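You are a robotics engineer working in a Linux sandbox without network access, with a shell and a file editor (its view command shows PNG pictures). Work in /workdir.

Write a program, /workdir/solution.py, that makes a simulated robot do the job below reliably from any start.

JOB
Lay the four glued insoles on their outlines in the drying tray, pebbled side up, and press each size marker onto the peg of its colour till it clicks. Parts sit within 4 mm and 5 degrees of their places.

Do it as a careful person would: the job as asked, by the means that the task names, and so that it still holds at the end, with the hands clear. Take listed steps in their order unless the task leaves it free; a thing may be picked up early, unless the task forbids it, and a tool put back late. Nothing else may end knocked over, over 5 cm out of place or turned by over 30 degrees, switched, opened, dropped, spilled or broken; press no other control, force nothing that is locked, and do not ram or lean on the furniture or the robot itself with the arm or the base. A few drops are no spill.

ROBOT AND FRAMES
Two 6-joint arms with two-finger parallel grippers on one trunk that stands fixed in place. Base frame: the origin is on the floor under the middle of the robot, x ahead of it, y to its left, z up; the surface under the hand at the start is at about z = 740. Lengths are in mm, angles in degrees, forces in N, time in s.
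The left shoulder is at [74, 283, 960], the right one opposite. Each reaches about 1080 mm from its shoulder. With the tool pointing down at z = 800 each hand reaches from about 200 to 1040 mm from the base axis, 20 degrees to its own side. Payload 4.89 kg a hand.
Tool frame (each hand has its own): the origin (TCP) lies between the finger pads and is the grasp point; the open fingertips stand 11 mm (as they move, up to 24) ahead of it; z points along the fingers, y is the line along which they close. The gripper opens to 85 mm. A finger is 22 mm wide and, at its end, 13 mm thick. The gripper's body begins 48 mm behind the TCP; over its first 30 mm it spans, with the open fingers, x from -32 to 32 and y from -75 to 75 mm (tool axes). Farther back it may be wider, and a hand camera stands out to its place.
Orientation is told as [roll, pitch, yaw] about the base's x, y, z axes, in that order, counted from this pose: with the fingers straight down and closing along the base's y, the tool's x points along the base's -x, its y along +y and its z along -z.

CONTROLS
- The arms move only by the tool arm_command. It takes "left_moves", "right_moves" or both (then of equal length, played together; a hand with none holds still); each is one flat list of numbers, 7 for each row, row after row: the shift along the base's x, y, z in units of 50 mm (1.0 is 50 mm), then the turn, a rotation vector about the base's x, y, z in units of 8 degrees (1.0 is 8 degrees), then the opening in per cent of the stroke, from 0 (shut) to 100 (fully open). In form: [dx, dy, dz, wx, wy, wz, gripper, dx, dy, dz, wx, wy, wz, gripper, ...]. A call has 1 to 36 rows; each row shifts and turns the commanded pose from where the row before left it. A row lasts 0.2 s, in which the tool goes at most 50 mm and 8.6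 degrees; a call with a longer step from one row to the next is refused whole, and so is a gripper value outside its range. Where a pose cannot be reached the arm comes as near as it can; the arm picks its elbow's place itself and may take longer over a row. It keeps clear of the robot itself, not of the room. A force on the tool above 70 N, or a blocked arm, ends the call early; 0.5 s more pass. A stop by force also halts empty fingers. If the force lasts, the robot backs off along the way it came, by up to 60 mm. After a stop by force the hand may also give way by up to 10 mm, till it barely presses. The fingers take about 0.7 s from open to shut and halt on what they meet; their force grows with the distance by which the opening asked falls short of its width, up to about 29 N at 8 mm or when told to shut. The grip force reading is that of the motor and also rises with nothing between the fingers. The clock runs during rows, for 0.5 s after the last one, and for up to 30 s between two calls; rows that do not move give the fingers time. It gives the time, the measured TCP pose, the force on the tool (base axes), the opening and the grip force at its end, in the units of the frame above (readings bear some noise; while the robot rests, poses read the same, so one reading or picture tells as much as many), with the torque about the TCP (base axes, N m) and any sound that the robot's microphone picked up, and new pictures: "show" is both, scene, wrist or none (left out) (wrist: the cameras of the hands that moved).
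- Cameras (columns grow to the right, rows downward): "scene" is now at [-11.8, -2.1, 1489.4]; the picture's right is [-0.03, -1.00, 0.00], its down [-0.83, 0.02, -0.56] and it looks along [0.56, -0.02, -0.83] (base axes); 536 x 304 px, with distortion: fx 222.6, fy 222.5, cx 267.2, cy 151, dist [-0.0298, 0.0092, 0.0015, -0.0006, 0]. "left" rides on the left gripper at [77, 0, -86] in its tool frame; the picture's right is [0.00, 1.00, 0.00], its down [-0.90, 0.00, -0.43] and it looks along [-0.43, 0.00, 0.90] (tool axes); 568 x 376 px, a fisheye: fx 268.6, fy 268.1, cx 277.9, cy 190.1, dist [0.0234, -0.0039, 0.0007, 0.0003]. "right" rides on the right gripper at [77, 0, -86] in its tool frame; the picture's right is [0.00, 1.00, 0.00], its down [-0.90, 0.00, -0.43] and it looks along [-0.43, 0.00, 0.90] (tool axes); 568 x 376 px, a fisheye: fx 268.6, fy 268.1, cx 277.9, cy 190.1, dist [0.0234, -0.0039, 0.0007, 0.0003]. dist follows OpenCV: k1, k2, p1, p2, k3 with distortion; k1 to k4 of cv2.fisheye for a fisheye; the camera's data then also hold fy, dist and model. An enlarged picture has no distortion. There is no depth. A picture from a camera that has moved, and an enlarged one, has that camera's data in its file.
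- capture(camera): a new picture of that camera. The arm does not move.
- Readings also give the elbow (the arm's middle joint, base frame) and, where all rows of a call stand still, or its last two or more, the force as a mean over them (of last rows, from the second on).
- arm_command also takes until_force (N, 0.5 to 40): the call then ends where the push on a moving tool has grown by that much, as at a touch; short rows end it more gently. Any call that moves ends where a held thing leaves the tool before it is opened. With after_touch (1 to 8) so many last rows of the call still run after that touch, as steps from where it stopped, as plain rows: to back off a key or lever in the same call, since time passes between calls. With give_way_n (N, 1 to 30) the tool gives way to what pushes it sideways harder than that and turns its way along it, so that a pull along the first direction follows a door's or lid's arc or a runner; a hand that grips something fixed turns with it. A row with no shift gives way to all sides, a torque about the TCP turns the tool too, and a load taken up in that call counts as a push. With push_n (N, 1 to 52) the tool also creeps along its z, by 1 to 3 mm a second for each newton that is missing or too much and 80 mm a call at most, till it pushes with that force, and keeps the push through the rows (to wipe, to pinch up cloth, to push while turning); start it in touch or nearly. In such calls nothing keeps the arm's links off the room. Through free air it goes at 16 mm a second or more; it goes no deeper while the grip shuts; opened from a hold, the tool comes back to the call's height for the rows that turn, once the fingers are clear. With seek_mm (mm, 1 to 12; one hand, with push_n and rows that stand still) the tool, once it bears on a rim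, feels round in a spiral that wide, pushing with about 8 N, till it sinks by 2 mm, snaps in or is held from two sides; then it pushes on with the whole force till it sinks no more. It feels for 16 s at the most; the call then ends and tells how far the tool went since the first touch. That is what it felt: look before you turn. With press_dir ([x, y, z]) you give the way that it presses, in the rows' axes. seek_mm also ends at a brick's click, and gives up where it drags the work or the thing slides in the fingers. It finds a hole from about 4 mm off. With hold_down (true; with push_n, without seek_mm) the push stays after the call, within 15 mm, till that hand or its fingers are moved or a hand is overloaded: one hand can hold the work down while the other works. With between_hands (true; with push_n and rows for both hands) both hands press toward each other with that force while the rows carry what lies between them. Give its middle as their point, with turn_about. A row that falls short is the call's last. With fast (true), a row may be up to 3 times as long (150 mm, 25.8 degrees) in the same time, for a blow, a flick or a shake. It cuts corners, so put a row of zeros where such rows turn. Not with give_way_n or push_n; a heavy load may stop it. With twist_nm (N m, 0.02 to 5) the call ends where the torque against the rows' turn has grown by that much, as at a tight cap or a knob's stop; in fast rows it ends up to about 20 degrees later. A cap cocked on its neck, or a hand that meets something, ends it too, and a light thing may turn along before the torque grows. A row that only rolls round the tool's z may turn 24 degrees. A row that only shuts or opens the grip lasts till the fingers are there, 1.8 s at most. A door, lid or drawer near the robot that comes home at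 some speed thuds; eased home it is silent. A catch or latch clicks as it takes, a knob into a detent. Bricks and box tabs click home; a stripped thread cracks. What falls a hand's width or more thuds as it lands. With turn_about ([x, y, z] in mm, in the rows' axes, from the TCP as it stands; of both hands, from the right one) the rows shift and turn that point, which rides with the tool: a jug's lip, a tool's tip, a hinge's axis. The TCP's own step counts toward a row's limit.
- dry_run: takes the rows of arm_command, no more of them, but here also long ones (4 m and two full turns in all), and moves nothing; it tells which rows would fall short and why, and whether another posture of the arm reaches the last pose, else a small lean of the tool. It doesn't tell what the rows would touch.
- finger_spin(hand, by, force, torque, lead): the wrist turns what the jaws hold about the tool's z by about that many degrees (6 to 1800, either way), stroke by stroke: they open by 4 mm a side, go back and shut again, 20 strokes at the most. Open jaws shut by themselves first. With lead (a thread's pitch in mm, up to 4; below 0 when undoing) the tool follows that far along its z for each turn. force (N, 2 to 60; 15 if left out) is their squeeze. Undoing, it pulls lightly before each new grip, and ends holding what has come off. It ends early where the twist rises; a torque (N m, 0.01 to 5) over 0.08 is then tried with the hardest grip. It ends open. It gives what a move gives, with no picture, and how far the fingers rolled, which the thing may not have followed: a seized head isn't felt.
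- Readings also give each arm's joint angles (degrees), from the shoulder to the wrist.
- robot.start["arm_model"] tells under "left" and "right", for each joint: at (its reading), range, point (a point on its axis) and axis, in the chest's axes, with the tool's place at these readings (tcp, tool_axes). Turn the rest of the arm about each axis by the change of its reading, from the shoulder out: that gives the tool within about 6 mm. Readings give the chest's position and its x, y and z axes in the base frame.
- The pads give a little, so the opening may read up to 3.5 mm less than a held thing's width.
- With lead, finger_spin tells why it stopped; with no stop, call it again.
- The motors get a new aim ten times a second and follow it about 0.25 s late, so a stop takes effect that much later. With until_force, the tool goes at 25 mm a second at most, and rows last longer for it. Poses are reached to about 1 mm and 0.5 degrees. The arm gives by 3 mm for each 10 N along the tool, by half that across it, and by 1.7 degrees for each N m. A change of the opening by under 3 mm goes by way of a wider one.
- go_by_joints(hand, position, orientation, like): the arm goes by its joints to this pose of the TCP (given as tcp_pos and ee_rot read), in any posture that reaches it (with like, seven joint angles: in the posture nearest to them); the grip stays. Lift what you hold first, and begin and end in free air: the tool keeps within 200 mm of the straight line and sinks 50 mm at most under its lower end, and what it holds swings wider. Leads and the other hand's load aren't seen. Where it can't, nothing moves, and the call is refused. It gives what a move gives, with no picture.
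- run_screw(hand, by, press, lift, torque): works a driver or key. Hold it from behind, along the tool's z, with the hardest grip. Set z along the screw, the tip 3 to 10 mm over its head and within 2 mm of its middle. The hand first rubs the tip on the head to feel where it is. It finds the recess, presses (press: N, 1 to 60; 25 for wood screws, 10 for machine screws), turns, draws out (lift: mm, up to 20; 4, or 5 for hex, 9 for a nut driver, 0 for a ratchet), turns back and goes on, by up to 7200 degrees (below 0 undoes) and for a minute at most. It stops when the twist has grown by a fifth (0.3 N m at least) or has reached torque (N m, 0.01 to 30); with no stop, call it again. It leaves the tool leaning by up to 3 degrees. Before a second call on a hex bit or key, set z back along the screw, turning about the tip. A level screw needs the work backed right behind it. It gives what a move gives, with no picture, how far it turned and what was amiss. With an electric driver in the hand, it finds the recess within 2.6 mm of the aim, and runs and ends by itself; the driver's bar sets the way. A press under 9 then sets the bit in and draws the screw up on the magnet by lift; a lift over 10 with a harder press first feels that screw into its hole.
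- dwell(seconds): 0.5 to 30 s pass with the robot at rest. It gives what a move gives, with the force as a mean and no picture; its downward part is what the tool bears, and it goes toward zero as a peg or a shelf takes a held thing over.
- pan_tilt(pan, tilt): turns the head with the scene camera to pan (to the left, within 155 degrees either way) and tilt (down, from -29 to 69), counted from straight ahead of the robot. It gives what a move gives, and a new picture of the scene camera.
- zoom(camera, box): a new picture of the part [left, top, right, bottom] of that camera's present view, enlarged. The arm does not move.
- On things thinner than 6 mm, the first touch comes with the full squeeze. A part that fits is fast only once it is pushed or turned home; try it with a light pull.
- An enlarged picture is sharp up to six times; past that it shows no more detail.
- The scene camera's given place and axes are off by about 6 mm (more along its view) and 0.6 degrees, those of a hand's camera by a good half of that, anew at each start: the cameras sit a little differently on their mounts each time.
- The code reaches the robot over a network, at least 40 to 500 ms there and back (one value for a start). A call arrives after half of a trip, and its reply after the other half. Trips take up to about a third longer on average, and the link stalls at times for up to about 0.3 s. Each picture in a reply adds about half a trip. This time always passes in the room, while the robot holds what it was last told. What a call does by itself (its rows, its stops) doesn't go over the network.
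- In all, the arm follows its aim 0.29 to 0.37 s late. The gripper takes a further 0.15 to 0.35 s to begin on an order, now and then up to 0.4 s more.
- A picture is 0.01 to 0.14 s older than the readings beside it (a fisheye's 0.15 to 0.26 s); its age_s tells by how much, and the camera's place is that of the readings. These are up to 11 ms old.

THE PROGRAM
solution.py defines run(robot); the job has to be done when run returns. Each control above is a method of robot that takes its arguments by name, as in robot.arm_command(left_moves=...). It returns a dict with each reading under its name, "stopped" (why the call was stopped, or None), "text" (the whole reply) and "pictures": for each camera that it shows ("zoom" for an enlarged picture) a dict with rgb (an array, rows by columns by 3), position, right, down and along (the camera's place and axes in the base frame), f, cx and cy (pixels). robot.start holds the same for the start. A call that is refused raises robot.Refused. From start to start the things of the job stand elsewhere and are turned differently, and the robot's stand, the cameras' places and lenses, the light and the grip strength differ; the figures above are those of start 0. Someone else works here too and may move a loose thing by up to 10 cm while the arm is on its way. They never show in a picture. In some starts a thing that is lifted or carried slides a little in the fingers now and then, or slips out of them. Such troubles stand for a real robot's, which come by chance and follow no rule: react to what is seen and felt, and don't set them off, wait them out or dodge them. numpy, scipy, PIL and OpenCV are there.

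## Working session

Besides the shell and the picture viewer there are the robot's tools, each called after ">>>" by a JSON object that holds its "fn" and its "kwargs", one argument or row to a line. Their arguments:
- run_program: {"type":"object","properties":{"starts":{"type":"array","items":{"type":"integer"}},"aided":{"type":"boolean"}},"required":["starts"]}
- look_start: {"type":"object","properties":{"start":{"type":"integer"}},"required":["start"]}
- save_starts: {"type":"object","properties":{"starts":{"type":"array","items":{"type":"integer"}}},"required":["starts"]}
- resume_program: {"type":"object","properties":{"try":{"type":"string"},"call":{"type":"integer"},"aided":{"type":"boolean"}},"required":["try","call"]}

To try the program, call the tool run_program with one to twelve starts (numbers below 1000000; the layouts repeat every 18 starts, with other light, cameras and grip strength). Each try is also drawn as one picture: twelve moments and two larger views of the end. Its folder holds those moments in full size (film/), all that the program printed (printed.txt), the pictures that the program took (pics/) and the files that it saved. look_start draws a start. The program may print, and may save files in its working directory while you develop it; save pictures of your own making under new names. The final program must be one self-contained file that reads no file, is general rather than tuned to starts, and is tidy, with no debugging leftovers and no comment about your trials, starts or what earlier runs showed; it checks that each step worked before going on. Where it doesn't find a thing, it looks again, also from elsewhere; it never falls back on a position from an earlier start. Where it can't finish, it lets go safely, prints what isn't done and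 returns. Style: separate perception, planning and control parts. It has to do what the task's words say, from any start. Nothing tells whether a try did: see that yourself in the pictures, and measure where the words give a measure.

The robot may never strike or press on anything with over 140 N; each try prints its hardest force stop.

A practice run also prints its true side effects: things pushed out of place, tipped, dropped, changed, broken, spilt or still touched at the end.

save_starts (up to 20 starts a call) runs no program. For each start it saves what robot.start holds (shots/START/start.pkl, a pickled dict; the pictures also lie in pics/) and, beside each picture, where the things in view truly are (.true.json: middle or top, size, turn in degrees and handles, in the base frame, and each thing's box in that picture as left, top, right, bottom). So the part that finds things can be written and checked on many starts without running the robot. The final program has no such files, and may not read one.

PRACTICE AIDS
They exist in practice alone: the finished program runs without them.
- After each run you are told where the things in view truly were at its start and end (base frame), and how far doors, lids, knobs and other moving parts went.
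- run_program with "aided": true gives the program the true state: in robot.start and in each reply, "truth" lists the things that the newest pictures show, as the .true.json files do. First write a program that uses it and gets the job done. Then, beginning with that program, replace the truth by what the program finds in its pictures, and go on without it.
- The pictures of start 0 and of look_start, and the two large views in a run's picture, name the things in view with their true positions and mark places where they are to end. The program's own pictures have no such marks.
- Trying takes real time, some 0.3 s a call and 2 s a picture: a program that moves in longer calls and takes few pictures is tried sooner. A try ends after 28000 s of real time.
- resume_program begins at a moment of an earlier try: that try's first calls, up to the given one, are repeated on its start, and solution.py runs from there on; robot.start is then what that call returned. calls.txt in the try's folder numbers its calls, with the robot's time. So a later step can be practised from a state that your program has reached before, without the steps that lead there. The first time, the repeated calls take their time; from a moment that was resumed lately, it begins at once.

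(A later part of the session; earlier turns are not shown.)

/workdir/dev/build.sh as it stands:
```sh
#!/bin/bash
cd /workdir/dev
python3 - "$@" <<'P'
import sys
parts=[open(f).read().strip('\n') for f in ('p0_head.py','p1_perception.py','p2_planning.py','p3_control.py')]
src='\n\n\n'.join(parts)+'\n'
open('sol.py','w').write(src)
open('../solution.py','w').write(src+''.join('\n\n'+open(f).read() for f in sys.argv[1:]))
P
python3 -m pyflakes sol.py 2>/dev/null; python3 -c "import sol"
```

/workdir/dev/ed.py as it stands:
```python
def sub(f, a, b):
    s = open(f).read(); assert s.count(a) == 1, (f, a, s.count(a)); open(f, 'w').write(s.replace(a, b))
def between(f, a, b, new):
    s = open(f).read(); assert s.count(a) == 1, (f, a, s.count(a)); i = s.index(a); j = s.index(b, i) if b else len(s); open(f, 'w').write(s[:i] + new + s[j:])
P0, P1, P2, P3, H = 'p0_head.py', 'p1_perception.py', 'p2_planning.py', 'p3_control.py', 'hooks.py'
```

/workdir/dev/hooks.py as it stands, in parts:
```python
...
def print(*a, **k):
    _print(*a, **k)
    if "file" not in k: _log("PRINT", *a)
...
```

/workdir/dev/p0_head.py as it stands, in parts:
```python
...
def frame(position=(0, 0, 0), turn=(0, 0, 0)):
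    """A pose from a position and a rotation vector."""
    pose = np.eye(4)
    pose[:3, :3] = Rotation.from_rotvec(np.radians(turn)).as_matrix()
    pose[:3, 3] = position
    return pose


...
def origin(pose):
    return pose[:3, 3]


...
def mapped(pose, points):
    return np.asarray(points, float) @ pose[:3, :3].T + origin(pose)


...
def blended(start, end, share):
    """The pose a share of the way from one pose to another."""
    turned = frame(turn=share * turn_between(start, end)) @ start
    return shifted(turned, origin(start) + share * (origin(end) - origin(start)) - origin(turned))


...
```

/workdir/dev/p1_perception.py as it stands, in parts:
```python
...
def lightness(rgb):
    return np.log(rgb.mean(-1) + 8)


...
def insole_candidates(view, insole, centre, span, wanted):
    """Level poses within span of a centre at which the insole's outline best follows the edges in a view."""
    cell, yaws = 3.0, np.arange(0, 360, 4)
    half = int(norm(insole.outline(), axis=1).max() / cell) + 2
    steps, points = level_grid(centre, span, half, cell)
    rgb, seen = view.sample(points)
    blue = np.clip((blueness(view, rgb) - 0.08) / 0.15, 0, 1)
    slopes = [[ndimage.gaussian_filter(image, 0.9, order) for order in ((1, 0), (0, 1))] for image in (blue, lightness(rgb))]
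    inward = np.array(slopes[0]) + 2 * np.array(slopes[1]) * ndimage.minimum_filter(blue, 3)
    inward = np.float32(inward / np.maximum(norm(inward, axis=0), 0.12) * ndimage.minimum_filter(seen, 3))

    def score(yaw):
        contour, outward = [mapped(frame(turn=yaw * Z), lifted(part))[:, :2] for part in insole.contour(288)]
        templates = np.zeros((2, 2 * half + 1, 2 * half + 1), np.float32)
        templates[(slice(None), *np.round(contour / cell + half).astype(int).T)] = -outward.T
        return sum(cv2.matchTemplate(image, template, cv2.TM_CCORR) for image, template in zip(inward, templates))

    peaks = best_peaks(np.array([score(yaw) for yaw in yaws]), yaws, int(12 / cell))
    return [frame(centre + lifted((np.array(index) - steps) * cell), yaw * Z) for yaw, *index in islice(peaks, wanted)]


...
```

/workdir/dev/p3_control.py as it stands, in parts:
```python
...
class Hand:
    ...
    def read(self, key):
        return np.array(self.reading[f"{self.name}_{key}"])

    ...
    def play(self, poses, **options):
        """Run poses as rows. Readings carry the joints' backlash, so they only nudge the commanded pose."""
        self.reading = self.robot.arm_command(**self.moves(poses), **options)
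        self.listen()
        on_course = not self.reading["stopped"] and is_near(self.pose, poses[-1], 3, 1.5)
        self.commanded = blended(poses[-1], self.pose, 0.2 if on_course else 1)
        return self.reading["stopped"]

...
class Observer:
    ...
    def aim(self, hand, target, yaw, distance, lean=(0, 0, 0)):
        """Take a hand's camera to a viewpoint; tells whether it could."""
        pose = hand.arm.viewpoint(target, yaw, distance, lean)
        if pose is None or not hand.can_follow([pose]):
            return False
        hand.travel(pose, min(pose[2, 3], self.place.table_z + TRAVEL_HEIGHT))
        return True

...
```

```bash
cd /workdir; sed -n 900,1400p solution.py
```

```text
                 if all(norm(spot - origin(pose)) > 45 for pose in self.loose.values())]
        return sorted(spots, key=lambda spot: norm(spot - origin(self.tray)))

    def move_board(self, board):
        """Take a new pose for the board; the loose parts keep their places beside it."""
        if self.board is not None:
            board = board @ frame(turn=180 * Z * (abs(wrapped(heading(board) - heading(self.board))) > 90))
            self.loose = {part: board @ inverse(self.board) @ pose for part, pose in self.loose.items()}
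        self.board = board

    def insole_levels(self, point):
        """The heights at which an insole can lie level: on rails, on pins, on the table or on another insole."""
        if (np.abs(mapped(inverse(self.tray), point)[:2]) < TRAY_HALF).all():
            return self.tray[2, 3] + np.array([TRAY_RAIL_TOP, TRAY_PIN_TOP])
        return [self.table_z, *(self.board[2, 3] + BOARD_RAIL_TOP + np.array([0, INSOLE_HEIGHT]))]

    def shun(self, tool, opening):
        """Keep later grasps from reaching as deep as the fingertips do at a pose."""
        for finger in finger_points(opening):
            tip = mapped(tool, finger[finger[:, 2] > tip_reach(opening) - 1])
            self.shunned.append(prism_round(tip, tip[:, 2].min() + 1))

    def prisms(self, without):
        """Everything on the table but one part, each as the corners of its top."""
        half_x, half_y = TRAY_HALF
        tray = [(rectangle(*TRAY_HALF), 0)]
        tray += [(rectangle(half_x, 2, (0, side * (half_y - 2))), TRAY_RIM_TOP - TRAY_FLOOR) for side in (1, -1)]
        tray += [(rectangle(2, half_y, (side * (half_x - 2), 0)), TRAY_RIM_TOP - TRAY_FLOOR) for side in (1, -1)]
        tray += [(rectangle(half_x, 2, (0, y)), TRAY_RAIL_TOP) for y in TRAY_RAILS]
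        tray += [(circle(2.5, pin), TRAY_PIN_TOP) for insole in INSOLES for pin in insole.pins()]
        tray += [(circle(5, peg), PEG_TOP) for peg in PEGS.values()]
        board = [(rectangle(*BOARD_HALF), 0)]
        board += [(rectangle(BOARD_HALF[0], 5, (0, y)), BOARD_RAIL_TOP) for y in BOARD_RAILS]
        board += [(circle(4, dowel), BOARD_RAIL_TOP) for dowel in BOARD_DOWELS]
        for pose, shapes in ((self.tray, tray), (self.board, board)):
            yield from (mapped(pose, lifted(polygon, top)) for polygon, top in shapes)
        for part in INSOLES + MARKERS:
            if part != without and self.pose_of(part) is not None:
                points = mapped(self.pose_of(part), part.body())
                yield prism_round(points, points[:, 2].max() + (0.5 if part in INSOLES else 4))
        yield from self.shunned


class Relief:
    """The height of everything on the table, to tell how much room the hand has."""
    MARGINS = ((5, 0.0), (3, 0.5), (2, 2.0), (1, 5.0))

    def __init__(self, place, without):
        prisms = sorted(place.prisms(without), key=lambda prism: prism[:, 2].max())
        corners = np.vstack(prisms)[:, :2]
        self.corner = corners.min(0) - 300
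        height = np.full((np.ptp(corners, axis=0) + 600).astype(int), place.table_z, np.float32)
        for prism in prisms:
            fill(height, prism[:, :2] - self.corner, prism[:, 2].max())
        # The leaflet stands behind the work, so the hand keeps over a slope there.
        behind = np.arange(len(height)) + self.corner[0] - corners[:, 0].max() - 10
        height = np.maximum(height, np.float32(place.table_z + np.minimum(1.5 * behind, 280))[:, None])
        self.grown = [cv2.dilate(height, cv2.getStructuringElement(cv2.MORPH_ELLIPSE, (2 * margin + 1,) * 2))
                      + margin * 0.75 for margin, _ in self.MARGINS]

    def crowding(self, tool, width, opening):
        """A cost for the hand at a pose with its fingers between two openings; infinite where it would touch."""
        points = mapped(tool, hand_points(round(width), round(opening)))
        rows, columns = np.clip(np.round(points[:, :2] - self.corner), 0, np.array(self.grown[0].shape) - 1).astype(int).T
        return next((cost for grown, (_, cost) in zip(self.grown, self.MARGINS)
                     if (points[:, 2] >= grown[rows, columns]).all()), np.inf)


@lru_cache
def hand_points(width, opening):
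    return np.vstack(finger_points(width, 2.5) + finger_points(opening, 2.5) + [HAND_BODY])


# ---- Arms --------------------------------------------------------------------------------------------

def tool_pose(position, yaw, lean=(0, 0, 0)):
    return frame(position, lean) @ frame(turn=yaw * Z) @ FINGERS_DOWN


def lean_and_yaw(tool):
    axis = np.cross(-Z, tool[:3, 2])
    lean = axis / max(norm(axis), 1e-9) * np.degrees(np.arctan2(norm(axis), -tool[2, 2]))
    return lean, heading(frame(turn=-lean) @ tool @ FINGERS_DOWN)


class Arm:
    """What an arm reaches, and by which way."""
    SIDE_OFFSET, WRIST_LINK, WRIST_TO_TCP = 134.0, 100.0, 242.0
    STRETCH = (178.0, 240.0, 770.0, 803.0)
    OFF_OTHER_SHOULDER = 330.0
    ROLL_LIMIT = 166.0

    def __init__(self, name, start):
        self.name = name
        self.base = np.add(start["chest position"], start["arm_model"][name]["point"][0])
        self.side = np.sign(self.base[1])

    def azimuth(self, point):
        """The direction of the arm's plane when its wrist is over a point."""
        x, y = (point - self.base)[:2]
        return np.degrees(np.arctan2(y, x) + self.side * np.arcsin(min(self.SIDE_OFFSET / np.hypot(x, y), 1)))

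    def wrist(self, tool):
        return origin(tool) - self.WRIST_TO_TCP * tool[:3, 2]

    def strain(self, tool):
        """A cost for how near a pose is to the arm's limits; infinite beyond them."""
        wrist, angle = self.wrist(tool), np.radians(self.azimuth(self.wrist(tool)))
        across = np.array([-np.sin(angle), np.cos(angle), 0])
        link = unit(np.cross(tool[:3, 2], across))
        forearm_end = wrist - self.WRIST_LINK * link
        stretch = norm(np.cross(forearm_end - self.base, across))
        roll = abs(np.degrees(np.arctan2(tool[:3, 1] @ link, tool[:3, 1] @ np.cross(link, tool[:3, 2]))))
        cramped = norm((wrist - self.base)[:2]) < self.SIDE_OFFSET + 25 or forearm_end[2] < NOMINAL_TABLE_Z + 120
        crossed = norm((wrist - self.base * (1, -1, 1))[:2]) < self.OFF_OTHER_SHOULDER
        if cramped or crossed or roll > self.ROLL_LIMIT:
            return np.inf
        return roll / 360 + np.interp(stretch, self.STRETCH, (3, 0, 0, 3), left=np.inf, right=np.inf)

    def viewpoint(self, target, yaw, distance, lean=(0, 0, 0)):
        """A pose with the fingers aimed at a target from a distance, leaning further where reach needs it."""
        outward = np.cross(-Z, unit(lifted((target - self.base)[:2])))
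        poses = [(abs(extra) / 10, tool_pose(target, yaw, lean + extra * outward) @ frame(-distance * Z))
                 for extra in range(-32, 33, 8)]
        cost, pose = min(((cost + self.strain(pose), pose) for cost, pose in poses), key=lambda pair: pair[0])
        return pose if np.isfinite(cost) else None

    def end_views(self, marker):
        """Yaws and leans that turn the hand's camera toward either end of a marker, the handiest first."""
        def view(way):
            way = unit(way * (1, 1, 0) + 1e-6 * X)
            return np.degrees(np.arctan2(-way[1], -way[0])), 25 * np.cross(Z, way)

        views = [view(side * marker[:3, 2]) for side in (1, -1)]
        return sorted(views, key=lambda each: abs(wrapped(each[0] - self.azimuth(origin(marker)))))

    def unwound(self, tool):
        """The tool's lean, and its yaw counted so that the last joint stays inside its range."""
        (lean, yaw), azimuth = lean_and_yaw(tool), self.azimuth(self.wrist(tool))
        return np.append(lean, azimuth + wrapped(yaw - azimuth))

    def sweep(self, start, end, step, pivot=(0, 0, 0)):
        """Legs of poses, each eased in and out, that carry a point of the tool straight to its new place."""
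        first, last = [np.append(mapped(tool, pivot), self.unwound(tool)) for tool in (start, end)]
        turn = norm((last - first)[3:6]) + abs((last - first)[6])
        rows = 1.5 * max(norm((last - first)[:3]) / step + turn * norm(pivot) / 57 / step, turn / min(8.0, step / 4))
        legs = int(rows // 30) + 1
        times = np.linspace(0, 1, int(rows / legs) + 4)[1:]
        for leg in range(legs):
            values = first + np.outer((leg + times ** 2 * (3 - 2 * times)) / legs, last - first)
            yield [tool_pose(v[:3], v[6], v[3:6]) @ frame(-np.asarray(pivot)) for v in values]

    def rest_pose(self):
        position = self.base + (370, self.side * 210, 90)
        return tool_pose(position, self.azimuth(position))


# ---- Grasps and transfers ----------------------------------------------------------------------------

@dataclass
class Grasp:
    """The tool's pose in a part's frame, the width that it shuts on, and its opening on the way in."""
    tool: np.ndarray
    width: float
    opening: float


@dataclass
class Transfer:
    """A grasp, the tool's pose for taking the part, and the part's pose at the end."""
    grasp: Grasp
    pick: np.ndarray
    arm: Arm = None
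    goal: np.ndarray = None
    to_seat: bool = True

    @property
    def place(self):
        return self.goal @ self.grasp.tool


PLANS_TO_TRY = 12
RELEASE_GAP = 8.0
MARKER_ON_ITS_SIDE = frame(turn=90 * Y)


def pinch_at(contact, yaw, lean, width, depth):
    """The tool's pose, leaning about the line of closing, with the fingertips a depth beyond a point."""
    return tool_pose(contact, yaw) @ frame(turn=lean * Y) @ frame((depth - tip_reach(width)) * Z)


def waist_pinch(insole, station):
    """How flat pads come to rest on an insole's edges round a station: (width, middle, turn)."""
    def pinch(turn):
        pads = frame((0, station, 0), turn * Z)
        edge = mapped(inverse(pads), lifted(insole.contour(1440)[0]))
        across = edge[np.abs(edge[:, 1]) < FINGER_HALF_WIDTH, 0]
        return np.ptp(across), mapped(pads, (across.max() + across.min()) / 2 * X), turn

    return min(map(pinch, np.arange(-15, 15.1, 0.5)), key=lambda result: result[0])


@lru_cache
def insole_grasps(insole):
    """Grasps with their costs, all by the edges and so clear of the glue."""
    grasps = []
    for station in (-31, -21, -43, -55, -67):
        width, middle, turn = waist_pinch(insole, station * insole.scale)
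        for yaw, lean, depth, gap in product((90, -90), (0, 8, -8, 15, -15), (3, 1.5, 0, -2, -3.5), (16, 8)):
            cost = abs(station + 31) / 12 + (yaw < 0) / 2 + abs(lean) / 10 + (3 - depth) * 0.6 + (16 - gap) / 4
            grasps.append((cost, Grasp(pinch_at(middle, yaw + turn, lean, width, depth), width, width + gap)))
    return grasps


def side_grasps(pose):
    """Grasps round a marker with their costs. Unless it stands on an end, the fingers close along its level y."""
    width = 2 * MARKER_RADIUS
    if tilt(pose) < 1:
        choices = product(range(0, 360, 15), (0, 8, -8, 16, -16, 24, -24, 32, -32), (7, 4, 0, -3), (0,), (18, 8))
    elif tilt(pose) > 179:
        choices = product(range(0, 360, 15), (125, 135, 145, -125, -135, -145), (7, 5, 3), (0, -4), (18, 8))
    else:
        choices = product((0, 180), range(-180, 180, 10), (7, 5, 3), (0, 4, -4), (18, 8))
    return [((abs(lean) / 10 if tilt(pose) < 1 else 0) + (7 - depth) * 0.3 + abs(offset) / 10 + (18 - gap) / 5,
             Grasp(pinch_at(offset * Z, yaw, lean, width, depth), width, width + gap))
            for yaw, lean, depth, offset, gap in choices]


def end_grasps():
    """Grasps by both ends of a lying marker, with their costs."""
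    width = 2 * MARKER_HALF_HEIGHT
    return [(abs(lean) / 10 + (7 - depth) * 0.3 + (18 - gap) / 5,
             Grasp(inverse(MARKER_ON_ITS_SIDE) @ pinch_at((0, 0, 0), yaw, lean, width, depth), width, width + gap))
            for yaw, lean, depth, gap in product((90, -90), (0, 15, -15, 30, -30), (7, 4, 1), (18, 8))]


def leaning_cost(tool):
    lean = norm(lean_and_yaw(tool)[0])
    return (lean / 35) ** 2 if lean < 62 else np.inf


def cheapest_first(options, *stages):
    """Complete (cost, option) pairs stage by stage; a stage gives the ways to go on and their added costs."""
    order = count()
    queue = sorted((cost, next(order), 0, option) for cost, option in options)
    while queue:
        cost, _, level, option = heapq.heappop(queue)
        if level == len(stages):
            yield option
            continue
        for extra, successor in stages[level](option):
            if np.isfinite(extra):
                heapq.heappush(queue, (cost + extra, next(order), level + 1, successor))


def varied(plans):
    """The best plans, but no more than two for each arm and lean, since such plans are refused together."""
    kinds = Counter()
    for plan in islice(plans, 400):
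        kind = (plan.arm.name, *np.round(lean_and_yaw(plan.place)[0] / 8))
        kinds[kind] += 1
        if kinds[kind] <= 2:
            yield plan


def transfers(arms, relief, pose, grasps, *choose_goal):
    """The ways to take a part from its pose to a goal, the best first. Arms and grasps come with costs."""
    def pick(grasp):
        tool = pose @ grasp.tool
        yield leaning_cost(tool), Transfer(grasp, tool)

    def room_at_pick(plan):
        yield relief.crowding(plan.pick, plan.grasp.width, plan.grasp.opening), plan

    def choose_arm(plan):
        return ((cost + arm.strain(plan.pick), replace(plan, arm=arm)) for cost, arm in arms)

    def reach_at_place(plan):
        spin = abs(plan.arm.unwound(plan.place)[3] - plan.arm.unwound(plan.pick)[3])
        yield plan.arm.strain(plan.place) + spin / 120, plan

    def room_at_place(plan):
        yield relief.crowding(plan.place, plan.grasp.width, plan.grasp.width + RELEASE_GAP), plan

    plans = cheapest_first(grasps, pick, room_at_pick, choose_arm, *choose_goal, reach_at_place, room_at_place)
    return islice(varied(plans), PLANS_TO_TRY)


def insole_transfers(arms, place, insole):
    def on_outline(plan):
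        yield 0, replace(plan, goal=insole.seat(place.tray))

    return transfers(arms, Relief(place, insole), place.loose[insole], insole_grasps(insole), on_outline)


def marker_transfers(arms, place, marker):
    """Ways on to the peg for an upright marker; then ways to set it on the empty board for a new grasp."""
    def on_peg(plan):
        closing = np.degrees(np.arctan2(plan.grasp.tool[1, 1], plan.grasp.tool[0, 1]))
        for end, askew in product((0, 180), (0, 20, -20)):
            yield abs(askew) / 15, replace(plan, goal=marker.seat(place.tray) @ frame(turn=(end + askew - closing) * Z))

    def tipped(plan):
        """Let go a little tipped, it falls upright; held by its lower end, it is first laid on its side."""
        lean = lean_and_yaw(plan.grasp.tool)[0]
        for tip in (0, 10, 20, 28) if norm(lean) < 105 else (90,):
            goal = frame(turn=-tip * lean / max(norm(lean), 1e-9))
            yield min(tip / 16, 4) ** 2 + leaning_cost(goal @ plan.grasp.tool), replace(plan, goal=goal, to_seat=False)

    def on_board(plan):
        foot = mapped(plan.goal, MARKER_RIMS)[:, 2].min()
        for (rank, spot), yaw in product(enumerate(place.board_spots()), range(0, 360, 45)):
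            yield rank / 4, replace(plan, goal=frame(spot - foot * Z, (heading(place.board) + yaw) * Z) @ plan.goal)

    def on_its_side(plan):
        yield 0, replace(plan, goal=MARKER_ON_ITS_SIDE, to_seat=False)

    pose, relief = place.loose[marker], Relief(place, marker)
    if tilt(pose) < 1:
        yield from transfers(arms, relief, pose, side_grasps(pose), on_peg)
    yield from transfers(arms, relief, pose, side_grasps(pose), tipped, on_board)
    yield from transfers(arms, relief, pose, end_grasps(), on_its_side, on_board)


def marker_refuge(place, tool, held):
    """The tool's pose at which a held marker, turned as it is now, rests on the board."""
    carried = tool @ held
    foot = np.array([*origin(carried)[:2], mapped(carried, MARKER_RIMS)[:, 2].min()])
    return shifted(tool, place.board_spots()[0] - foot)


def marker_route(place, marker, start):
    """Points from a marker's place to one short of its peg, away from the table's edge and round the glue."""
    route, corners = [], []
    x, y, _ = mapped(inverse(place.board), start)
    if abs(x) < BOARD_HALF[0] and abs(y) > 100:
        route.append(mapped(place.board, (x, np.copysign(100, y), 0)))
    x, y, _ = mapped(inverse(place.tray), route[0] if route else start)
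    side = np.copysign(TRAY_HALF[0] + 25, x)
    if abs(x) > TRAY_HALF[0] or y > TRAY_HALF[1]:
        corners = [(side, y), (side, MARKER_LANE)] if y > TRAY_HALF[1] and abs(x) < abs(side) else [(side, MARKER_LANE)]
    if not corners or side * PEGS[marker.colour][0] < 0:
        corners.append((-8, MARKER_LANE))
    return route + list(mapped(place.tray, lifted(corners)))


# ======================================================================================================
# Control
# ======================================================================================================

# Longest steps of a row, and heights over the table.
FREE_STEP, CARRY_STEP, CLOSE_STEP = 40.0, 24.0, 10.0
TRAVEL_HEIGHT = 100.0
INSOLE_CARRY_HEIGHT = 60.0
MARKER_CARRY_HEIGHT = 54.0
CLICK_FORCE = 14.0
FIRM_FORCES = (18.0, 27.0)
ATTEMPTS = 10
# Turn, distance and sideways lean of the hand.
CALIBRATION_VIEWS = ((135, 150, 0), (65, 110, 20), (0, 90, -20), (-135, 120, 0), (-65, 150, 10))


class Hand:
    """One arm's moves, fingers and camera."""

    def __init__(self, robot, name):
        self.robot, self.name = robot, name
        self.arm = Arm(name, robot.start)
        self.fix = CameraFix()
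        self.reading = robot.start
        self.clicked = False
        self.reluctance = 3.0
        self.commanded, self.asked_opening = self.pose, STROKE
        self.lens = View(robot.start["pictures"][name], self.fix)
        self.camera_in_tool = inverse(self.pose) @ self.lens.stated

    def read(self, key):
        return np.array(self.reading[f"{self.name}_{key}"])

    @property
    def pose(self):
        turn = Rotation.from_euler("xyz", self.read("ee_rot"), degrees=True).as_rotvec(degrees=True)
        return frame(self.read("tcp_pos"), turn) @ FINGERS_DOWN

    def listen(self):
        """Note whether a catch was last heard to snap in or to pop out."""
        heard = str(self.reading.get("heard"))
        snap, pop = max(heard.rfind("snap"), heard.rfind("click")), heard.rfind("pop")
        if snap != pop:
            self.clicked = snap > pop

    def moves(self, poses):
        rows = [(*(origin(end) - origin(start)) / 50, *turn_between(start, end) / 8, 100 * self.asked_opening / STROKE)
                for start, end in zip([self.commanded] + poses, poses)]
        return {f"{self.name}_moves": [float(value) for row in rows for value in row]}

    def play(self, poses, **options):
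        """Run poses as rows. Readings carry the joints' backlash, so they only nudge the commanded pose."""
        self.reading = self.robot.arm_command(**self.moves(poses), **options)
        self.listen()
        on_course = not self.reading["stopped"] and is_near(self.pose, poses[-1], 3, 1.5)
        self.commanded = blended(poses[-1], self.pose, 0.2 if on_course else 1)
        return self.reading["stopped"]

    def can_follow(self, goals):
        poses = []
        for start, end in zip([self.commanded] + goals, goals):
            sweep = list(chain(*self.arm.sweep(start, end, FREE_STEP)))
            poses += sweep[::-len(sweep) // 8][::-1]
        return "fall short" not in self.robot.dry_run(**self.moves(poses))["text"]

    def move(self, goal, step=FREE_STEP, pivot=(0, 0, 0)):
        for leg in self.arm.sweep(self.commanded, goal, step, pivot):
            stopped = self.play(leg + leg[-1:])
            if stopped:
                raise Setback(f"a move was cut short: {stopped}")
        if not is_near(self.pose, goal, 6, 3):
            raise Setback(f"the {self.name} hand did not arrive")

    def rise(self, z, step=FREE_STEP):
        if self.pose[2, 3] < z - 12:
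            self.move(at_height(self.commanded, z), step)

    def travel(self, goal, floor):
        """Go to a pose, crossing the table no lower than the floor."""
        self.rise(floor)
        self.move(at_height(goal, max(goal[2, 3], floor)))
        if goal[2, 3] < floor - 1:
            self.move(goal, CARRY_STEP)

    def feel(self, goal, force):
        """Go slowly toward a pose close by; tells whether a force stopped the hand."""
        rows = min(int(norm(origin(goal) - origin(self.commanded)) / 3) + 1, 36)
        return bool(self.play([blended(self.commanded, goal, (row + 1) / rows) for row in range(rows)], until_force=force))

    def seek_down(self, force):
        self.play([self.commanded] * 3, push_n=force, seek_mm=5, press_dir=[0, 0, -1])
        self.commanded = self.pose

    def set_opening(self, opening):
        self.asked_opening = min(opening, STROKE)
        self.play([self.commanded])

    def park(self, table_z):
        if not is_near(self.pose, self.arm.rest_pose(), 20, 10):
            self.travel(self.arm.rest_pose(), table_z + TRAVEL_HEIGHT)

    def look(self):
        view = View(self.robot.capture(camera=self.name)["pictures"][self.name], self.fix)
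        for block in gripper_blocks(self.read("opening")):
            view.hide(mapped(self.pose, block))
        return view

    def look_closely(self, point):
        """An enlarged picture of what lies round a point."""
        middle = self.lens.project(point, self.pose @ self.camera_in_tool @ self.fix.mount)
        corner = np.clip(middle - 60, 0, np.array(self.lens.clear.shape[::-1]) - 120)
        box = [int(value) for value in (*corner, *(corner + 120))]
        return View(self.robot.zoom(camera=self.name, box=box)["pictures"]["zoom"], self.fix)


class Observer:
    """Takes the cameras to where they see things, and keeps the workplace up to date."""

    def __init__(self, robot, hands, place):
        self.robot, self.hands, self.place = robot, hands, place
        self.head_fix = CameraFix()
        self.tray_is_exact = False

    # ---- Head camera ----

    def survey(self):
        """Find the tray, the board and the loose parts roughly. A hidden part keeps its place by the board."""
        for hand in self.hands:
            hand.park(self.place.table_z)
        wide = self.find_furniture()
        wanted = [part for part in INSOLES + MARKERS if part not in self.place.done]
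        for area in (self.place.board, self.place.tray):
            if wanted:
                box = wide.box_round(mapped(area, lifted(rectangle(BOARD_HALF[0] + 130, BOARD_HALF[1] + 110))))
                view = View(self.robot.zoom(camera="scene", box=box)["pictures"]["zoom"], self.head_fix)
                wanted = [part for part in wanted if not self.search(view, area, part)]

    def find_furniture(self):
        ahead = np.array([520, 0, self.place.table_z])
        for pan, down in (self.robot.start["head pan, tilt"], (0, 55), (-25, 55), (20, 55), (0, 42), (0, 68)):
            view = View(self.robot.pan_tilt(pan=pan, tilt=down)["pictures"]["scene"], self.head_fix)
            found = find_tray_and_board(view, self.place.laid(), ahead, (280, 600))
            if found:
                self.place.tray, self.head_fix.cast, self.tray_is_exact = found[0], view.cast, False
                self.place.move_board(found[1])
                return view
        raise Setback("the tray and the board are not in sight")

    def search(self, view, area, part):
        """Look for a part on and round the board or the tray; tells whether it was found."""
        if part in INSOLES:
            fit = find_insole(view, part, origin(area), (250, 310), self.place.table_z)
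            poses = [fit.pose] if fit and fit.support > 0.78 else []
        else:
            poses = [frame(spot) for spot in self.spots_of(part, view, origin(area), (250, 310))]
```

```bash
cd /workdir; sed -n 1400,1930p solution.py
```

```text
            poses = [frame(spot) for spot in self.spots_of(part, view, origin(area), (250, 310))]
        if poses:
            self.place.loose[part] = poses[0]
        return bool(poses)

    def unprinted(self, view, marker):
        return without_prints(view, marker.colour, self.place.tray, self.place.laid())

    def spots_of(self, marker, view, centre, span):
        centre = np.array([*centre[:2], self.place.table_z + 15])
        return marker_spots(self.unprinted(view, marker), marker.colour, centre, span)

    # ---- Hand cameras ----

    def engage(self, hand):
        """Make a hand ready for work: the other one out of its way, its camera calibrated, the tray measured."""
        for other in self.hands:
            if other is not hand:
                other.park(self.place.table_z)
        if not hand.fix.calibrated:
            self.calibrate(hand)
        if not self.tray_is_exact and not any(self.view_tray(hand, turn, 130) for turn in (0, 70, -70)):
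            raise Setback("the tray is not in sight")
        return hand

    def hand_for(self, point):
        """The hand that is best placed to look at a point."""
        def cost(hand):
            pose = hand.arm.viewpoint(point, hand.arm.azimuth(point), 100)
            return np.inf if pose is None else norm(lean_and_yaw(pose)[0]) + 8 * hand.reluctance

        hand = min(self.hands, key=cost)
        if np.isinf(cost(hand)):
            raise Setback("it lies out of reach")
        return self.engage(hand)

    def aim(self, hand, target, yaw, distance, lean=(0, 0, 0)):
        """Take a hand's camera to a viewpoint; tells whether it could."""
        pose = hand.arm.viewpoint(target, yaw, distance, lean)
        if pose is None or not hand.can_follow([pose]):
            return False
        hand.travel(pose, min(pose[2, 3], self.place.table_z + TRAVEL_HEIGHT))
        return True

    def view_tray(self, hand, turn, distance, lean=0):
        """Measure the tray from a viewpoint over it; gives the sighting, or None."""
        toward_arm = lifted((hand.arm.base - origin(self.place.tray))[:2])
        target = origin(self.place.tray) + unit(toward_arm) * np.clip(norm(toward_arm) - 650, -60, 140)
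        if not self.aim(hand, target, hand.arm.azimuth(target) + turn, distance, lean * X):
            return None
        view = hand.look()
        if not hand.fix.calibrated:
            hand.fix.cast = view.cast = floor_cast(view, self.place.tray)
        found = find_tray(view, self.place.laid(), self.place.tray)
        if found:
            self.place.tray, self.tray_is_exact = found[0], hand.fix.calibrated
        return found and found[1]

    def calibrate(self, hand):
        """Learn how a hand's camera sits on its mount by viewing the tray's dots from all round."""
        for _ in range(3):
            sightings = [self.view_tray(hand, *viewpoint) for viewpoint in CALIBRATION_VIEWS]
            sightings = [sighting for sighting in sightings if sighting]
            if len(sightings) >= 4:
                mount, tray, misfit = solve_mount(sightings, self.place.tray)
                if misfit < 0.4:
                    hand.fix.mount, hand.fix.calibrated, hand.reluctance = mount, True, 0.0
                    self.place.tray, self.tray_is_exact = tray, True
                    return
        hand.reluctance += 20
        raise Setback(f"the {hand.name} camera could not be calibrated")

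    def note_tray(self, view):
        """Renew the tray's pose from a view; tells whether the view shows it."""
        found = find_tray(view, self.place.laid(), self.place.tray)
        if found:
            self.place.tray = found[0]
        return bool(found)

    def look_at_tray(self, hand):
        """A view that shows the tray, from where the hand is or else from higher up."""
        for _ in range(3):
            view = hand.look()
            if self.note_tray(view):
                return view
            hand.rise(hand.pose[2, 3] + 35, CLOSE_STEP)
        raise Setback("the tray is not where it was")

    def note_surroundings(self, view, point):
        """Renew the poses of the board and the tray where they lie next to a point."""
        def is_next_to(pose):
            return (np.abs(mapped(inverse(pose), point)[:2]) < np.add(BOARD_HALF, 60)).all()

        board = find_board(view, self.place.board) if is_next_to(self.place.board) else None
        if board is not None:
            self.place.move_board(board)
        if is_next_to(self.place.tray):
            self.note_tray(view)

    def last_seen(self, part):
        """Where to look for a part; one that the head camera missed is searched for from above."""
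        for area in (self.place.board, self.place.tray):
            for x in (0, -120, 120):
                if self.place.pose_of(part) is None:
                    target = mapped(area, x * X)
                    hand = self.hand_for(target)
                    if self.aim(hand, target, 0, 220):
                        self.search(hand.look(), area, part)
        if self.place.pose_of(part) is None:
            raise Setback("it is not in sight")
        return self.place.pose_of(part)

    def lose(self, part):
        del self.place.loose[part]
        raise Setback("it is not where it was")

    def inspect_insole(self, insole):
        """Measure an insole's pose from two sides."""
        place, views = self.place, []
        hand = self.hand_for(origin(self.last_seen(insole)))
        for side in (-1, 1, 0):
            pose = place.loose[insole]
            azimuth = hand.arm.azimuth(origin(pose))
            yaw = azimuth + (heading(pose) + 180 - azimuth) % 180 - 90
            if len(views) == 2 or not self.aim(hand, origin(pose) + frame(turn=yaw * Z)[:3, :3] @ (-15, 65 * side, 0), yaw, 115):
                continue
            view = hand.look()
            if not views:
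                self.note_surroundings(view, origin(pose))
            fit = fit_insole([view], insole, place.loose[insole], LYING_SLACK)
            if fit.support < 0.75:
                fit, views = find_insole(view, insole, origin(pose), 150, place.table_z), []
            if not fit or fit.support < 0.6:
                self.lose(insole)
            place.loose[insole] = fit.pose
            views.append(view)
        if not views or not self.measure_insole(views, insole):
            raise Setback("its pose is unclear")
        pose = place.loose[insole]
        for view in views:
            view.hide(mapped(pose, insole.body()))
        for other in INSOLES:
            if other is not insole and other in place.loose and norm(origin(place.loose[other]) - origin(pose)) < 130:
                self.measure_insole(views, other)
        return pose

    def measure_insole(self, views, insole):
        """Renew an insole's pose from several views; tells whether they bear it out."""
        guess = self.place.loose[insole]
        fit = lying_insole(views, insole, guess, self.place.insole_levels(origin(guess)))
        if fit.support > 0.7:
            self.place.loose[insole] = fit.pose
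        return fit.support > 0.7

    def inspect_marker(self, marker):
        """Measure a marker's pose from three sides."""
        place = self.place
        hand = self.hand_for(origin(self.last_seen(marker)))
        spot = origin(place.loose[marker])
        for _ in range(3):
            if not self.aim(hand, spot, hand.arm.azimuth(spot), 110):
                raise Setback("it lies out of reach")
            view = hand.look()
            self.note_surroundings(view, spot)
            spots = self.spots_of(marker, view, spot, 130)
            if not spots:
                self.lose(marker)
            aimed, spot = spot, min(spots, key=lambda other: norm(other - spot))
            if norm(spot - aimed) < 30:
                break
        sightings = [self.sight_marker(hand, marker, spot, hand.arm.azimuth(spot) + turn) for turn in (0, 110, -110)]
        sightings = [sighting for sighting in sightings if sighting]
        if len(sightings) < 2:
            raise Setback("it is not seen from two sides")
        pose = marker_axis(sightings, spot)
        for yaw, lean in hand.arm.end_views(pose):
            if not end_on(sightings, pose):
                sightings += filter(None, [self.sight_marker(hand, marker, origin(pose), yaw, lean)])
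        pose, error = resolve_marker(sightings, pose)
        if error > 1.2 or not end_on(sightings, pose):
            raise Setback("its pose is unclear")
        place.loose[marker] = pose

    def silhouette(self, hand, marker, spot):
        return MarkerSighting(self.unprinted(hand.look_closely(spot), marker), marker.colour, spot)

    def sight_marker(self, hand, marker, spot, yaw, lean=(0, 0, 0)):
        if self.aim(hand, spot, yaw, 85, lean):
            sighting = self.silhouette(hand, marker, spot)
            return sighting if sighting.found else None
        return None

    def check_marker(self, marker):
        """Whether a marker sits on its peg."""
        peg = origin(marker.seat(self.place.tray))
        hand = self.hand_for(peg)
        for turn in (0, 90, -90):
            if self.aim(hand, peg, hand.arm.azimuth(peg) + turn, 75):
                self.look_at_tray(hand)
                if shows_mounted(hand.look_closely(origin(marker.seat(self.place.tray))), marker, self.place.tray):
                    return True
        return False


@dataclass
class Load:
    """A part in a hand: its pose in the tool's frame, and the tool's way from where the part can be set down."""
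    hand: Hand
    grasp: Grasp
    held: np.ndarray
    trail: list

    @property
    def pose(self):
        return self.hand.pose @ self.held

    def is_held(self):
        return abs(self.hand.read("opening") - self.grasp.width) < 5

    def check(self):
        if not self.is_held():
            raise Setback("it is not held in the fingers")

    def carry(self, goal, step):
        tool = goal @ inverse(self.held)
        self.hand.move(tool, step, origin(self.held))
        self.trail.append(tool)
        self.check()

    def lift(self, z):
        self.carry(at_height(self.pose, max(z, self.pose[2, 3] + 25)), CLOSE_STEP)

    def lower(self, goal, force):
        self.hand.feel(goal @ inverse(self.held), force)

    def put_back(self):
        hand = self.hand
        height = max(pose[2, 3] for pose in (hand.commanded, *self.trail))
        for pose in (hand.commanded, *self.trail[::-1]):
            if not is_near(at_height(pose, height), hand.commanded, 3, 2):
                hand.move(at_height(pose, height), CARRY_STEP)
        hand.feel(shifted(self.trail[0], -3 * Z), 2.5)


class Job:
    def __init__(self, robot):
        self.robot = robot
        self.place = Workplace()
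        self.hands = [Hand(robot, "right"), Hand(robot, "left")]
        self.observer = Observer(robot, self.hands, self.place)
        self.load = None

    def carry_out(self):
        self.attempt("survey", self.observer.survey)
        for _ in range(3):
            for part in INSOLES + MARKERS:
                if part not in self.place.done:
                    self.attempt(part.name, self.lay_insole if part in INSOLES else self.mount_marker, part)
            for part in INSOLES + MARKERS:
                self.attempt(f"check of the {part.name}", self.review, part)
            if not self.undone():
                return

    def undone(self):
        return [part.name for part in INSOLES + MARKERS if part not in self.place.done]

    def attempt(self, title, step, *arguments):
        """Run a step; after a setback get clear, look round again and repeat it."""
        for turn in range(ATTEMPTS):
            try:
                if turn:
                    self.get_clear()
                    self.observer.survey()
                return step(*arguments)
            except (Setback, self.robot.Refused) as trouble:
                print(f"{title}: {trouble}")
        raise Setback(f"{title} did not work")

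    def get_clear(self):
        """Set down what is held, and lift the hands off the work."""
        if self.load:
            try:
                if self.load.is_held():
                    self.load.put_back()
            except (Setback, self.robot.Refused) as trouble:
                print(f"setting a part down: {trouble}")
            self.let_go()
        for hand in self.hands:
            hand.rise(self.place.table_z + TRAVEL_HEIGHT, CLOSE_STEP)

    def choose(self, planner, part):
        """The best transfer for a part that an arm can follow, and its hand."""
        for plan in planner([(hand.reluctance, hand.arm) for hand in self.hands], self.place, part):
            hand = self.observer.engage(next(hand for hand in self.hands if hand.arm is plan.arm))
            if hand.can_follow([shifted(plan.pick, 50 * Z), plan.pick, shifted(plan.place, 50 * Z), plan.place]):
                return hand, plan
        self.place.shunned.clear()
        raise Setback("no grasp is free and in reach")

    def pick_up(self, hand, plan, part, look_again):
        """Hover over a part, see that it still lies there, and shut the fingers on it."""
        place, pose, grasp = self.place, self.place.loose[part], plan.grasp
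        hover = mapped(pose, part.body())[:, 2].max() + 12 - mapped(plan.pick, tip_reach(grasp.opening) * Z)[2]
        hand.set_opening(grasp.opening)
        hand.travel(shifted(plan.pick, hover * Z), place.table_z + TRAVEL_HEIGHT)
        place.shun(plan.pick, grasp.opening)
        seen = look_again(pose)
        if seen is None or not is_near(seen, pose, 4, 4):
            raise Setback("it is not seen where it was")
        pick = seen @ grasp.tool
        if not is_near(seen, pose, 1, 1):
            hand.move(shifted(pick, hover * Z), CLOSE_STEP)
        if hand.feel(pick, 3) and hand.pose[2, 3] > pick[2, 3] + 2.5:
            place.shun(hand.pose, grasp.opening)
            raise Setback("a finger met something on the way down")
        held = inverse(hand.pose) @ seen
        self.load = Load(hand, grasp, shifted(held, (inverse(grasp.tool)[1, 3] - held[1, 3]) * Y), [pick])
        hand.set_opening(0)
        self.load.check()
        place.shunned.clear()
        del place.loose[part]
        return self.load

    def let_go(self):
        load, self.load = self.load, None
        load.hand.set_opening(load.grasp.width + RELEASE_GAP)
        load.hand.rise(self.place.table_z + TRAVEL_HEIGHT, CLOSE_STEP)

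    # ---- Insoles ----

    def lay_insole(self, insole):
        self.review(insole)
        if insole in self.place.done:
            return
        hand, plan = self.choose(insole_transfers, insole)

        def look_again(pose):
            fit = fit_insole([hand.look()], insole, pose, FLAT_SLACK)
            return fit.pose if fit.support > 0.7 else None

        load = self.pick_up(hand, plan, insole, look_again)
        load.lift(self.place.table_z + INSOLE_CARRY_HEIGHT)
        load.carry(at_height(insole.seat(self.place.tray), load.pose[2, 3]), CARRY_STEP)
        self.lower_insole(load, insole)
        self.place.loose[insole] = insole.seat(self.place.tray)
        self.let_go()
        self.confirm(insole)

    def align_insole(self, load, insole):
        """Bring a held insole just over its pins, going by one picture of both it and the tray."""
        hand, carry_z = load.hand, self.place.table_z + INSOLE_CARRY_HEIGHT
        for _ in range(6):
            fit = held_insole(self.observer.look_at_tray(hand), insole, load.pose)
            if fit.support < 0.6:
                raise Setback("it is not seen in the fingers")
            load.held = inverse(hand.pose) @ fit.pose
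            hover = shifted(insole.seat(self.place.tray), TRAY_PIN_TOP * Z)
            if is_near(fit.pose, hover, 1.3, 0.7):
                return
            if norm((origin(hover) - origin(fit.pose))[:2]) > 12:
                hand.rise(hand.pose[2, 3] + carry_z - fit.pose[2, 3], CLOSE_STEP)
                load.carry(at_height(hover, load.pose[2, 3]), CLOSE_STEP)
                continue
            load.carry(hover, CLOSE_STEP)
            if is_near(fit.pose, hover, 2.5, 1.2):
                return
        raise Setback("it could not be brought over its outline")

    def lower_insole(self, load, insole):
        for _ in range(4):
            self.align_insole(load, insole)
            hover, seat = load.pose, insole.seat(self.place.tray)
            load.lower(shifted(seat, -1.5 * Z), 2.5)
            if load.pose[2, 3] < seat[2, 3] + 5:
                return
            load.carry(shifted(hover, 8 * Z), CLOSE_STEP)
        raise Setback("it catches on the tray's pins")

    # ---- Markers ----

    def mount_marker(self, marker):
        place = self.place
        if place.pose_of(marker) is None or is_near(place.pose_of(marker), marker.seat(place.tray), 35, 180):
            self.review(marker)
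        for _ in range(4):
            if marker not in place.done:
                self.move_marker(marker)
        if marker not in place.done:
            raise Setback("it could not be stood upright within reach of its peg")
        if marker not in place.clicked:
            self.press_from_above(marker)

    def move_marker(self, marker):
        """Take a marker to its peg, or else set it down where a better grasp can be had."""
        self.observer.inspect_marker(marker)
        hand, plan = self.choose(marker_transfers, marker)

        def look_again(pose):
            return resting_marker(self.observer.silhouette(hand, marker, origin(pose)), pose)

        load = self.pick_up(hand, plan, marker, look_again)
        load.lift(self.place.table_z + MARKER_CARRY_HEIGHT)
        load.trail = [marker_refuge(self.place, hand.pose, load.held)]
        if plan.to_seat:
            self.press_on_peg(load, marker, inverse(marker.seat(self.place.tray)) @ plan.goal)
        else:
            self.stand_on_board(load, marker, plan.goal)

    def stand_on_board(self, load, marker, goal):
        over_goal = at_height(goal, load.pose[2, 3])
        load.carry(shifted(load.pose, origin(over_goal) - origin(load.pose)), CARRY_STEP)
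        load.carry(over_goal, CARRY_STEP)
        load.carry(shifted(goal, 12 * Z), CLOSE_STEP)
        load.lower(shifted(goal, -3 * Z), 2)
        self.place.loose[marker] = goal
        self.let_go()

    def press_on_peg(self, load, marker, spin):
        """Carry an upright marker to its peg, turned by spin about it, and click it home."""
        place, hand, start = self.place, load.hand, load.pose
        *route, halt = [np.array([*point[:2], start[2, 3]]) for point in marker_route(place, marker, origin(start))]
        for point in route:
            load.carry(shifted(start, point - origin(start)), CARRY_STEP)
        for _ in range(3):
            goal = marker.seat(place.tray) @ spin
            load.carry(shifted(goal, halt - origin(goal)), CARRY_STEP)
            held = held_marker(self.observer.silhouette(hand, marker, origin(load.pose)), hand.pose, load.held)
            if held is None:
                raise Setback("it has slid far in the fingers")
            load.held = held
            if self.push_home(load, self.align_marker(load, marker, spin)):
                break
            load.carry(at_height(load.pose, halt[2]), CLOSE_STEP)
        else:
            raise Setback("it does not go down on its peg")
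        place.loose[marker] = marker.seat(place.tray)
        self.let_go()
        if hand.clicked:
            place.clicked.add(marker)
        self.confirm(marker)

    def align_marker(self, load, marker, spin):
        """Bring a held marker just over its peg; gives the pose at which it will be home."""
        self.observer.look_at_tray(load.hand)
        for _ in range(3):
            aimed = marker.seat(self.place.tray) @ spin
            load.carry(at_height(aimed, load.pose[2, 3]), CARRY_STEP)
            self.observer.look_at_tray(load.hand)
            goal = marker.seat(self.place.tray) @ spin
            if is_near(goal, aimed, 3, 2):
                load.carry(shifted(goal, (PEG_TOP - PEG_SEAT + 4) * Z), CLOSE_STEP)
                return goal
        raise Setback("the tray does not stay in place")

    def push_home(self, load, goal):
        """Push a marker down its peg, feeling for the peg if it bears on it; tells whether it went down."""
        hand = load.hand

        def is_down():
            return hand.clicked or load.pose[2, 3] < goal[2, 3] + 4

        hand.clicked = False
        load.lower(shifted(goal, -5 * Z), 7)
        load.check()
        if not is_down():
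            hand.seek_down(12)
        if is_down() and not hand.clicked:
            hand.feel(shifted(hand.commanded, -9 * Z), CLICK_FORCE)
        return is_down()

    def press_from_above(self, marker):
        """Press with shut fingers on a marker that sits on its peg but was not heard to click."""
        hand = self.observer.hand_for(origin(marker.seat(self.place.tray)))
        top = mapped(marker.seat(self.place.tray), MARKER_HALF_HEIGHT * Z)
        pressing = hand.arm.viewpoint(top, hand.arm.azimuth(top), tip_reach(0))
        if pressing is None:
            raise Setback("its peg is out of reach")
        hand.set_opening(0)
        hand.travel(shifted(pressing, 12 * Z), self.place.table_z + TRAVEL_HEIGHT)
        hand.clicked = False
        for force in FIRM_FORCES:
            if not hand.clicked and not hand.feel(shifted(pressing, -15 * Z), force):
                raise Setback("the fingers did not meet it")
        hand.rise(self.place.table_z + TRAVEL_HEIGHT, CLOSE_STEP)
        hand.set_opening(STROKE / 2)
        self.place.clicked.add(marker)
        self.confirm(marker)

    # ---- Checks ----

    def review(self, part):
        """Look at a part and note whether it is in its place."""
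        place = self.place
        if part in place.done:
            place.loose[part] = place.pose_of(part)
            place.done.discard(part)
        if part in INSOLES:
            in_place = is_seated(part, self.observer.inspect_insole(part), place.tray)
        else:
            in_place = self.observer.check_marker(part)
        if in_place:
            place.done.add(part)
            place.loose.pop(part, None)
        else:
            place.clicked.discard(part)

    def confirm(self, part):
        self.review(part)
        if part not in self.place.done:
            raise Setback("it does not sit in its place")


def run(robot):
    job = Job(robot)
    try:
        job.carry_out()
    except Setback as trouble:
        print(f"Stopped: {trouble}.")
    try:
        job.get_clear()
        for hand in job.hands:
            hand.park(job.place.table_z)
    except (Setback, robot.Refused) as trouble:
        print(f"The hands could not be parked: {trouble}.")
    print("Not done: " + ", ".join(job.undone()) if job.undone() else "All insoles and markers are in their places.")
```

```bash
cd /workdir/dev; mkdir -p bak4; cp p0_head.py p1_perception.py p2_planning.py p3_control.py bak4/
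cat > e_tidy.py <<'E'
from ed import *
sub(P1,"""    slopes = [[ndimage.gaussian_filter(image, 0.9, order) for order in ((1, 0), (0, 1))] for image in (blue, lightness(rgb))]
""","""    slopes = [[ndimage.gaussian_filter(image, 0.9, order) for order in ((1, 0), (0, 1))]
              for image in (blue, lightness(rgb))]
""")
sub(P2,"""        rows, columns = np.clip(np.round(points[:, :2] - self.corner), 0, np.array(self.grown[0].shape) - 1).astype(int).T
""","""        last_cell = np.array(self.grown[0].shape) - 1
        rows, columns = np.clip(np.round(points[:, :2] - self.corner), 0, last_cell).astype(int).T
""")
sub(P3,"""        return bool(self.play([blended(self.commanded, goal, (row + 1) / rows) for row in range(rows)], until_force=force))
""","""        poses = [blended(self.commanded, goal, (row + 1) / rows) for row in range(rows)]
        return bool(self.play(poses, until_force=force))
""")
sub(P3,"""            if len(views) == 2 or not self.aim(hand, origin(pose) + frame(turn=yaw * Z)[:3, :3] @ (-15, 65 * side, 0), yaw, 115):
""","""            target = mapped(frame(origin(pose), yaw * Z), (-15, 65 * side, 0))
            if len(views) == 2 or not self.aim(hand, target, yaw, 115):
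""")
E
python3 e_tidy.py && ./build.sh && awk 'length>120{print FILENAME": "FNR": "length}' ../solution.py
python3 - <<'E'
import ast,collections,re
src=open('/workdir/solution.py').read()
t=ast.parse(src)
uses=collections.Counter()
for n in ast.walk(t):
    if isinstance(n,ast.Name) and isinstance(n.ctx,ast.Load): uses[n.id]+=1
    if isinstance(n,ast.Attribute) and isinstance(n.ctx,ast.Load): uses[n.attr]+=1
defs=[]
for n in ast.walk(t):
    if isinstance(n,(ast.FunctionDef,ast.ClassDef)): defs.append((n.name,n.lineno))
    if isinstance(n,ast.Name) and isinstance(n.ctx,ast.Store): defs.append((n.id,n.lineno))
    if isinstance(n,ast.Attribute) and isinstance(n.ctx,ast.Store): defs.append((n.attr,n.lineno))
    if isinstance(n,(ast.Import,ast.ImportFrom)):
        for a in n.names: defs.append((a.asname or a.name,n.lineno))
print([d for d in defs if not uses[d[0]] and not d[0].startswith('__') and d[0]!='_'])
# unused args / locals per function
for f in ast.walk(t):
    if isinstance(f,ast.FunctionDef):
        loads={n.id for n in ast.walk(f) if isinstance(n,ast.Name) and isinstance(n.ctx,ast.Load)}
        st={n.id for n in ast.walk(f) if isinstance(n,ast.Name) and isinstance(n.ctx,ast.Store)}|{a.arg for a in f.args.args}
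        u=st-loads-{'_','self'}
        if u: print(f.name,u)
print(re.findall(r'open\(|truth|pickle|print\(.*',src))
E
md5sum /workdir/solution.py
```

```text
[('run', 1916)]
['print(f"{title}: {trouble}")', 'print(f"setting a part down: {trouble}")', 'print(f"Stopped: {trouble}.")', 'print(f"The hands could not be parked: {trouble}.")', 'print("Not done: " + ", ".join(job.undone()) if job.undone() else "All insoles and markers are in their places.")']
19ffdf4d7d9719fa9d81971cd8c97d93  /workdir/solution.py
```

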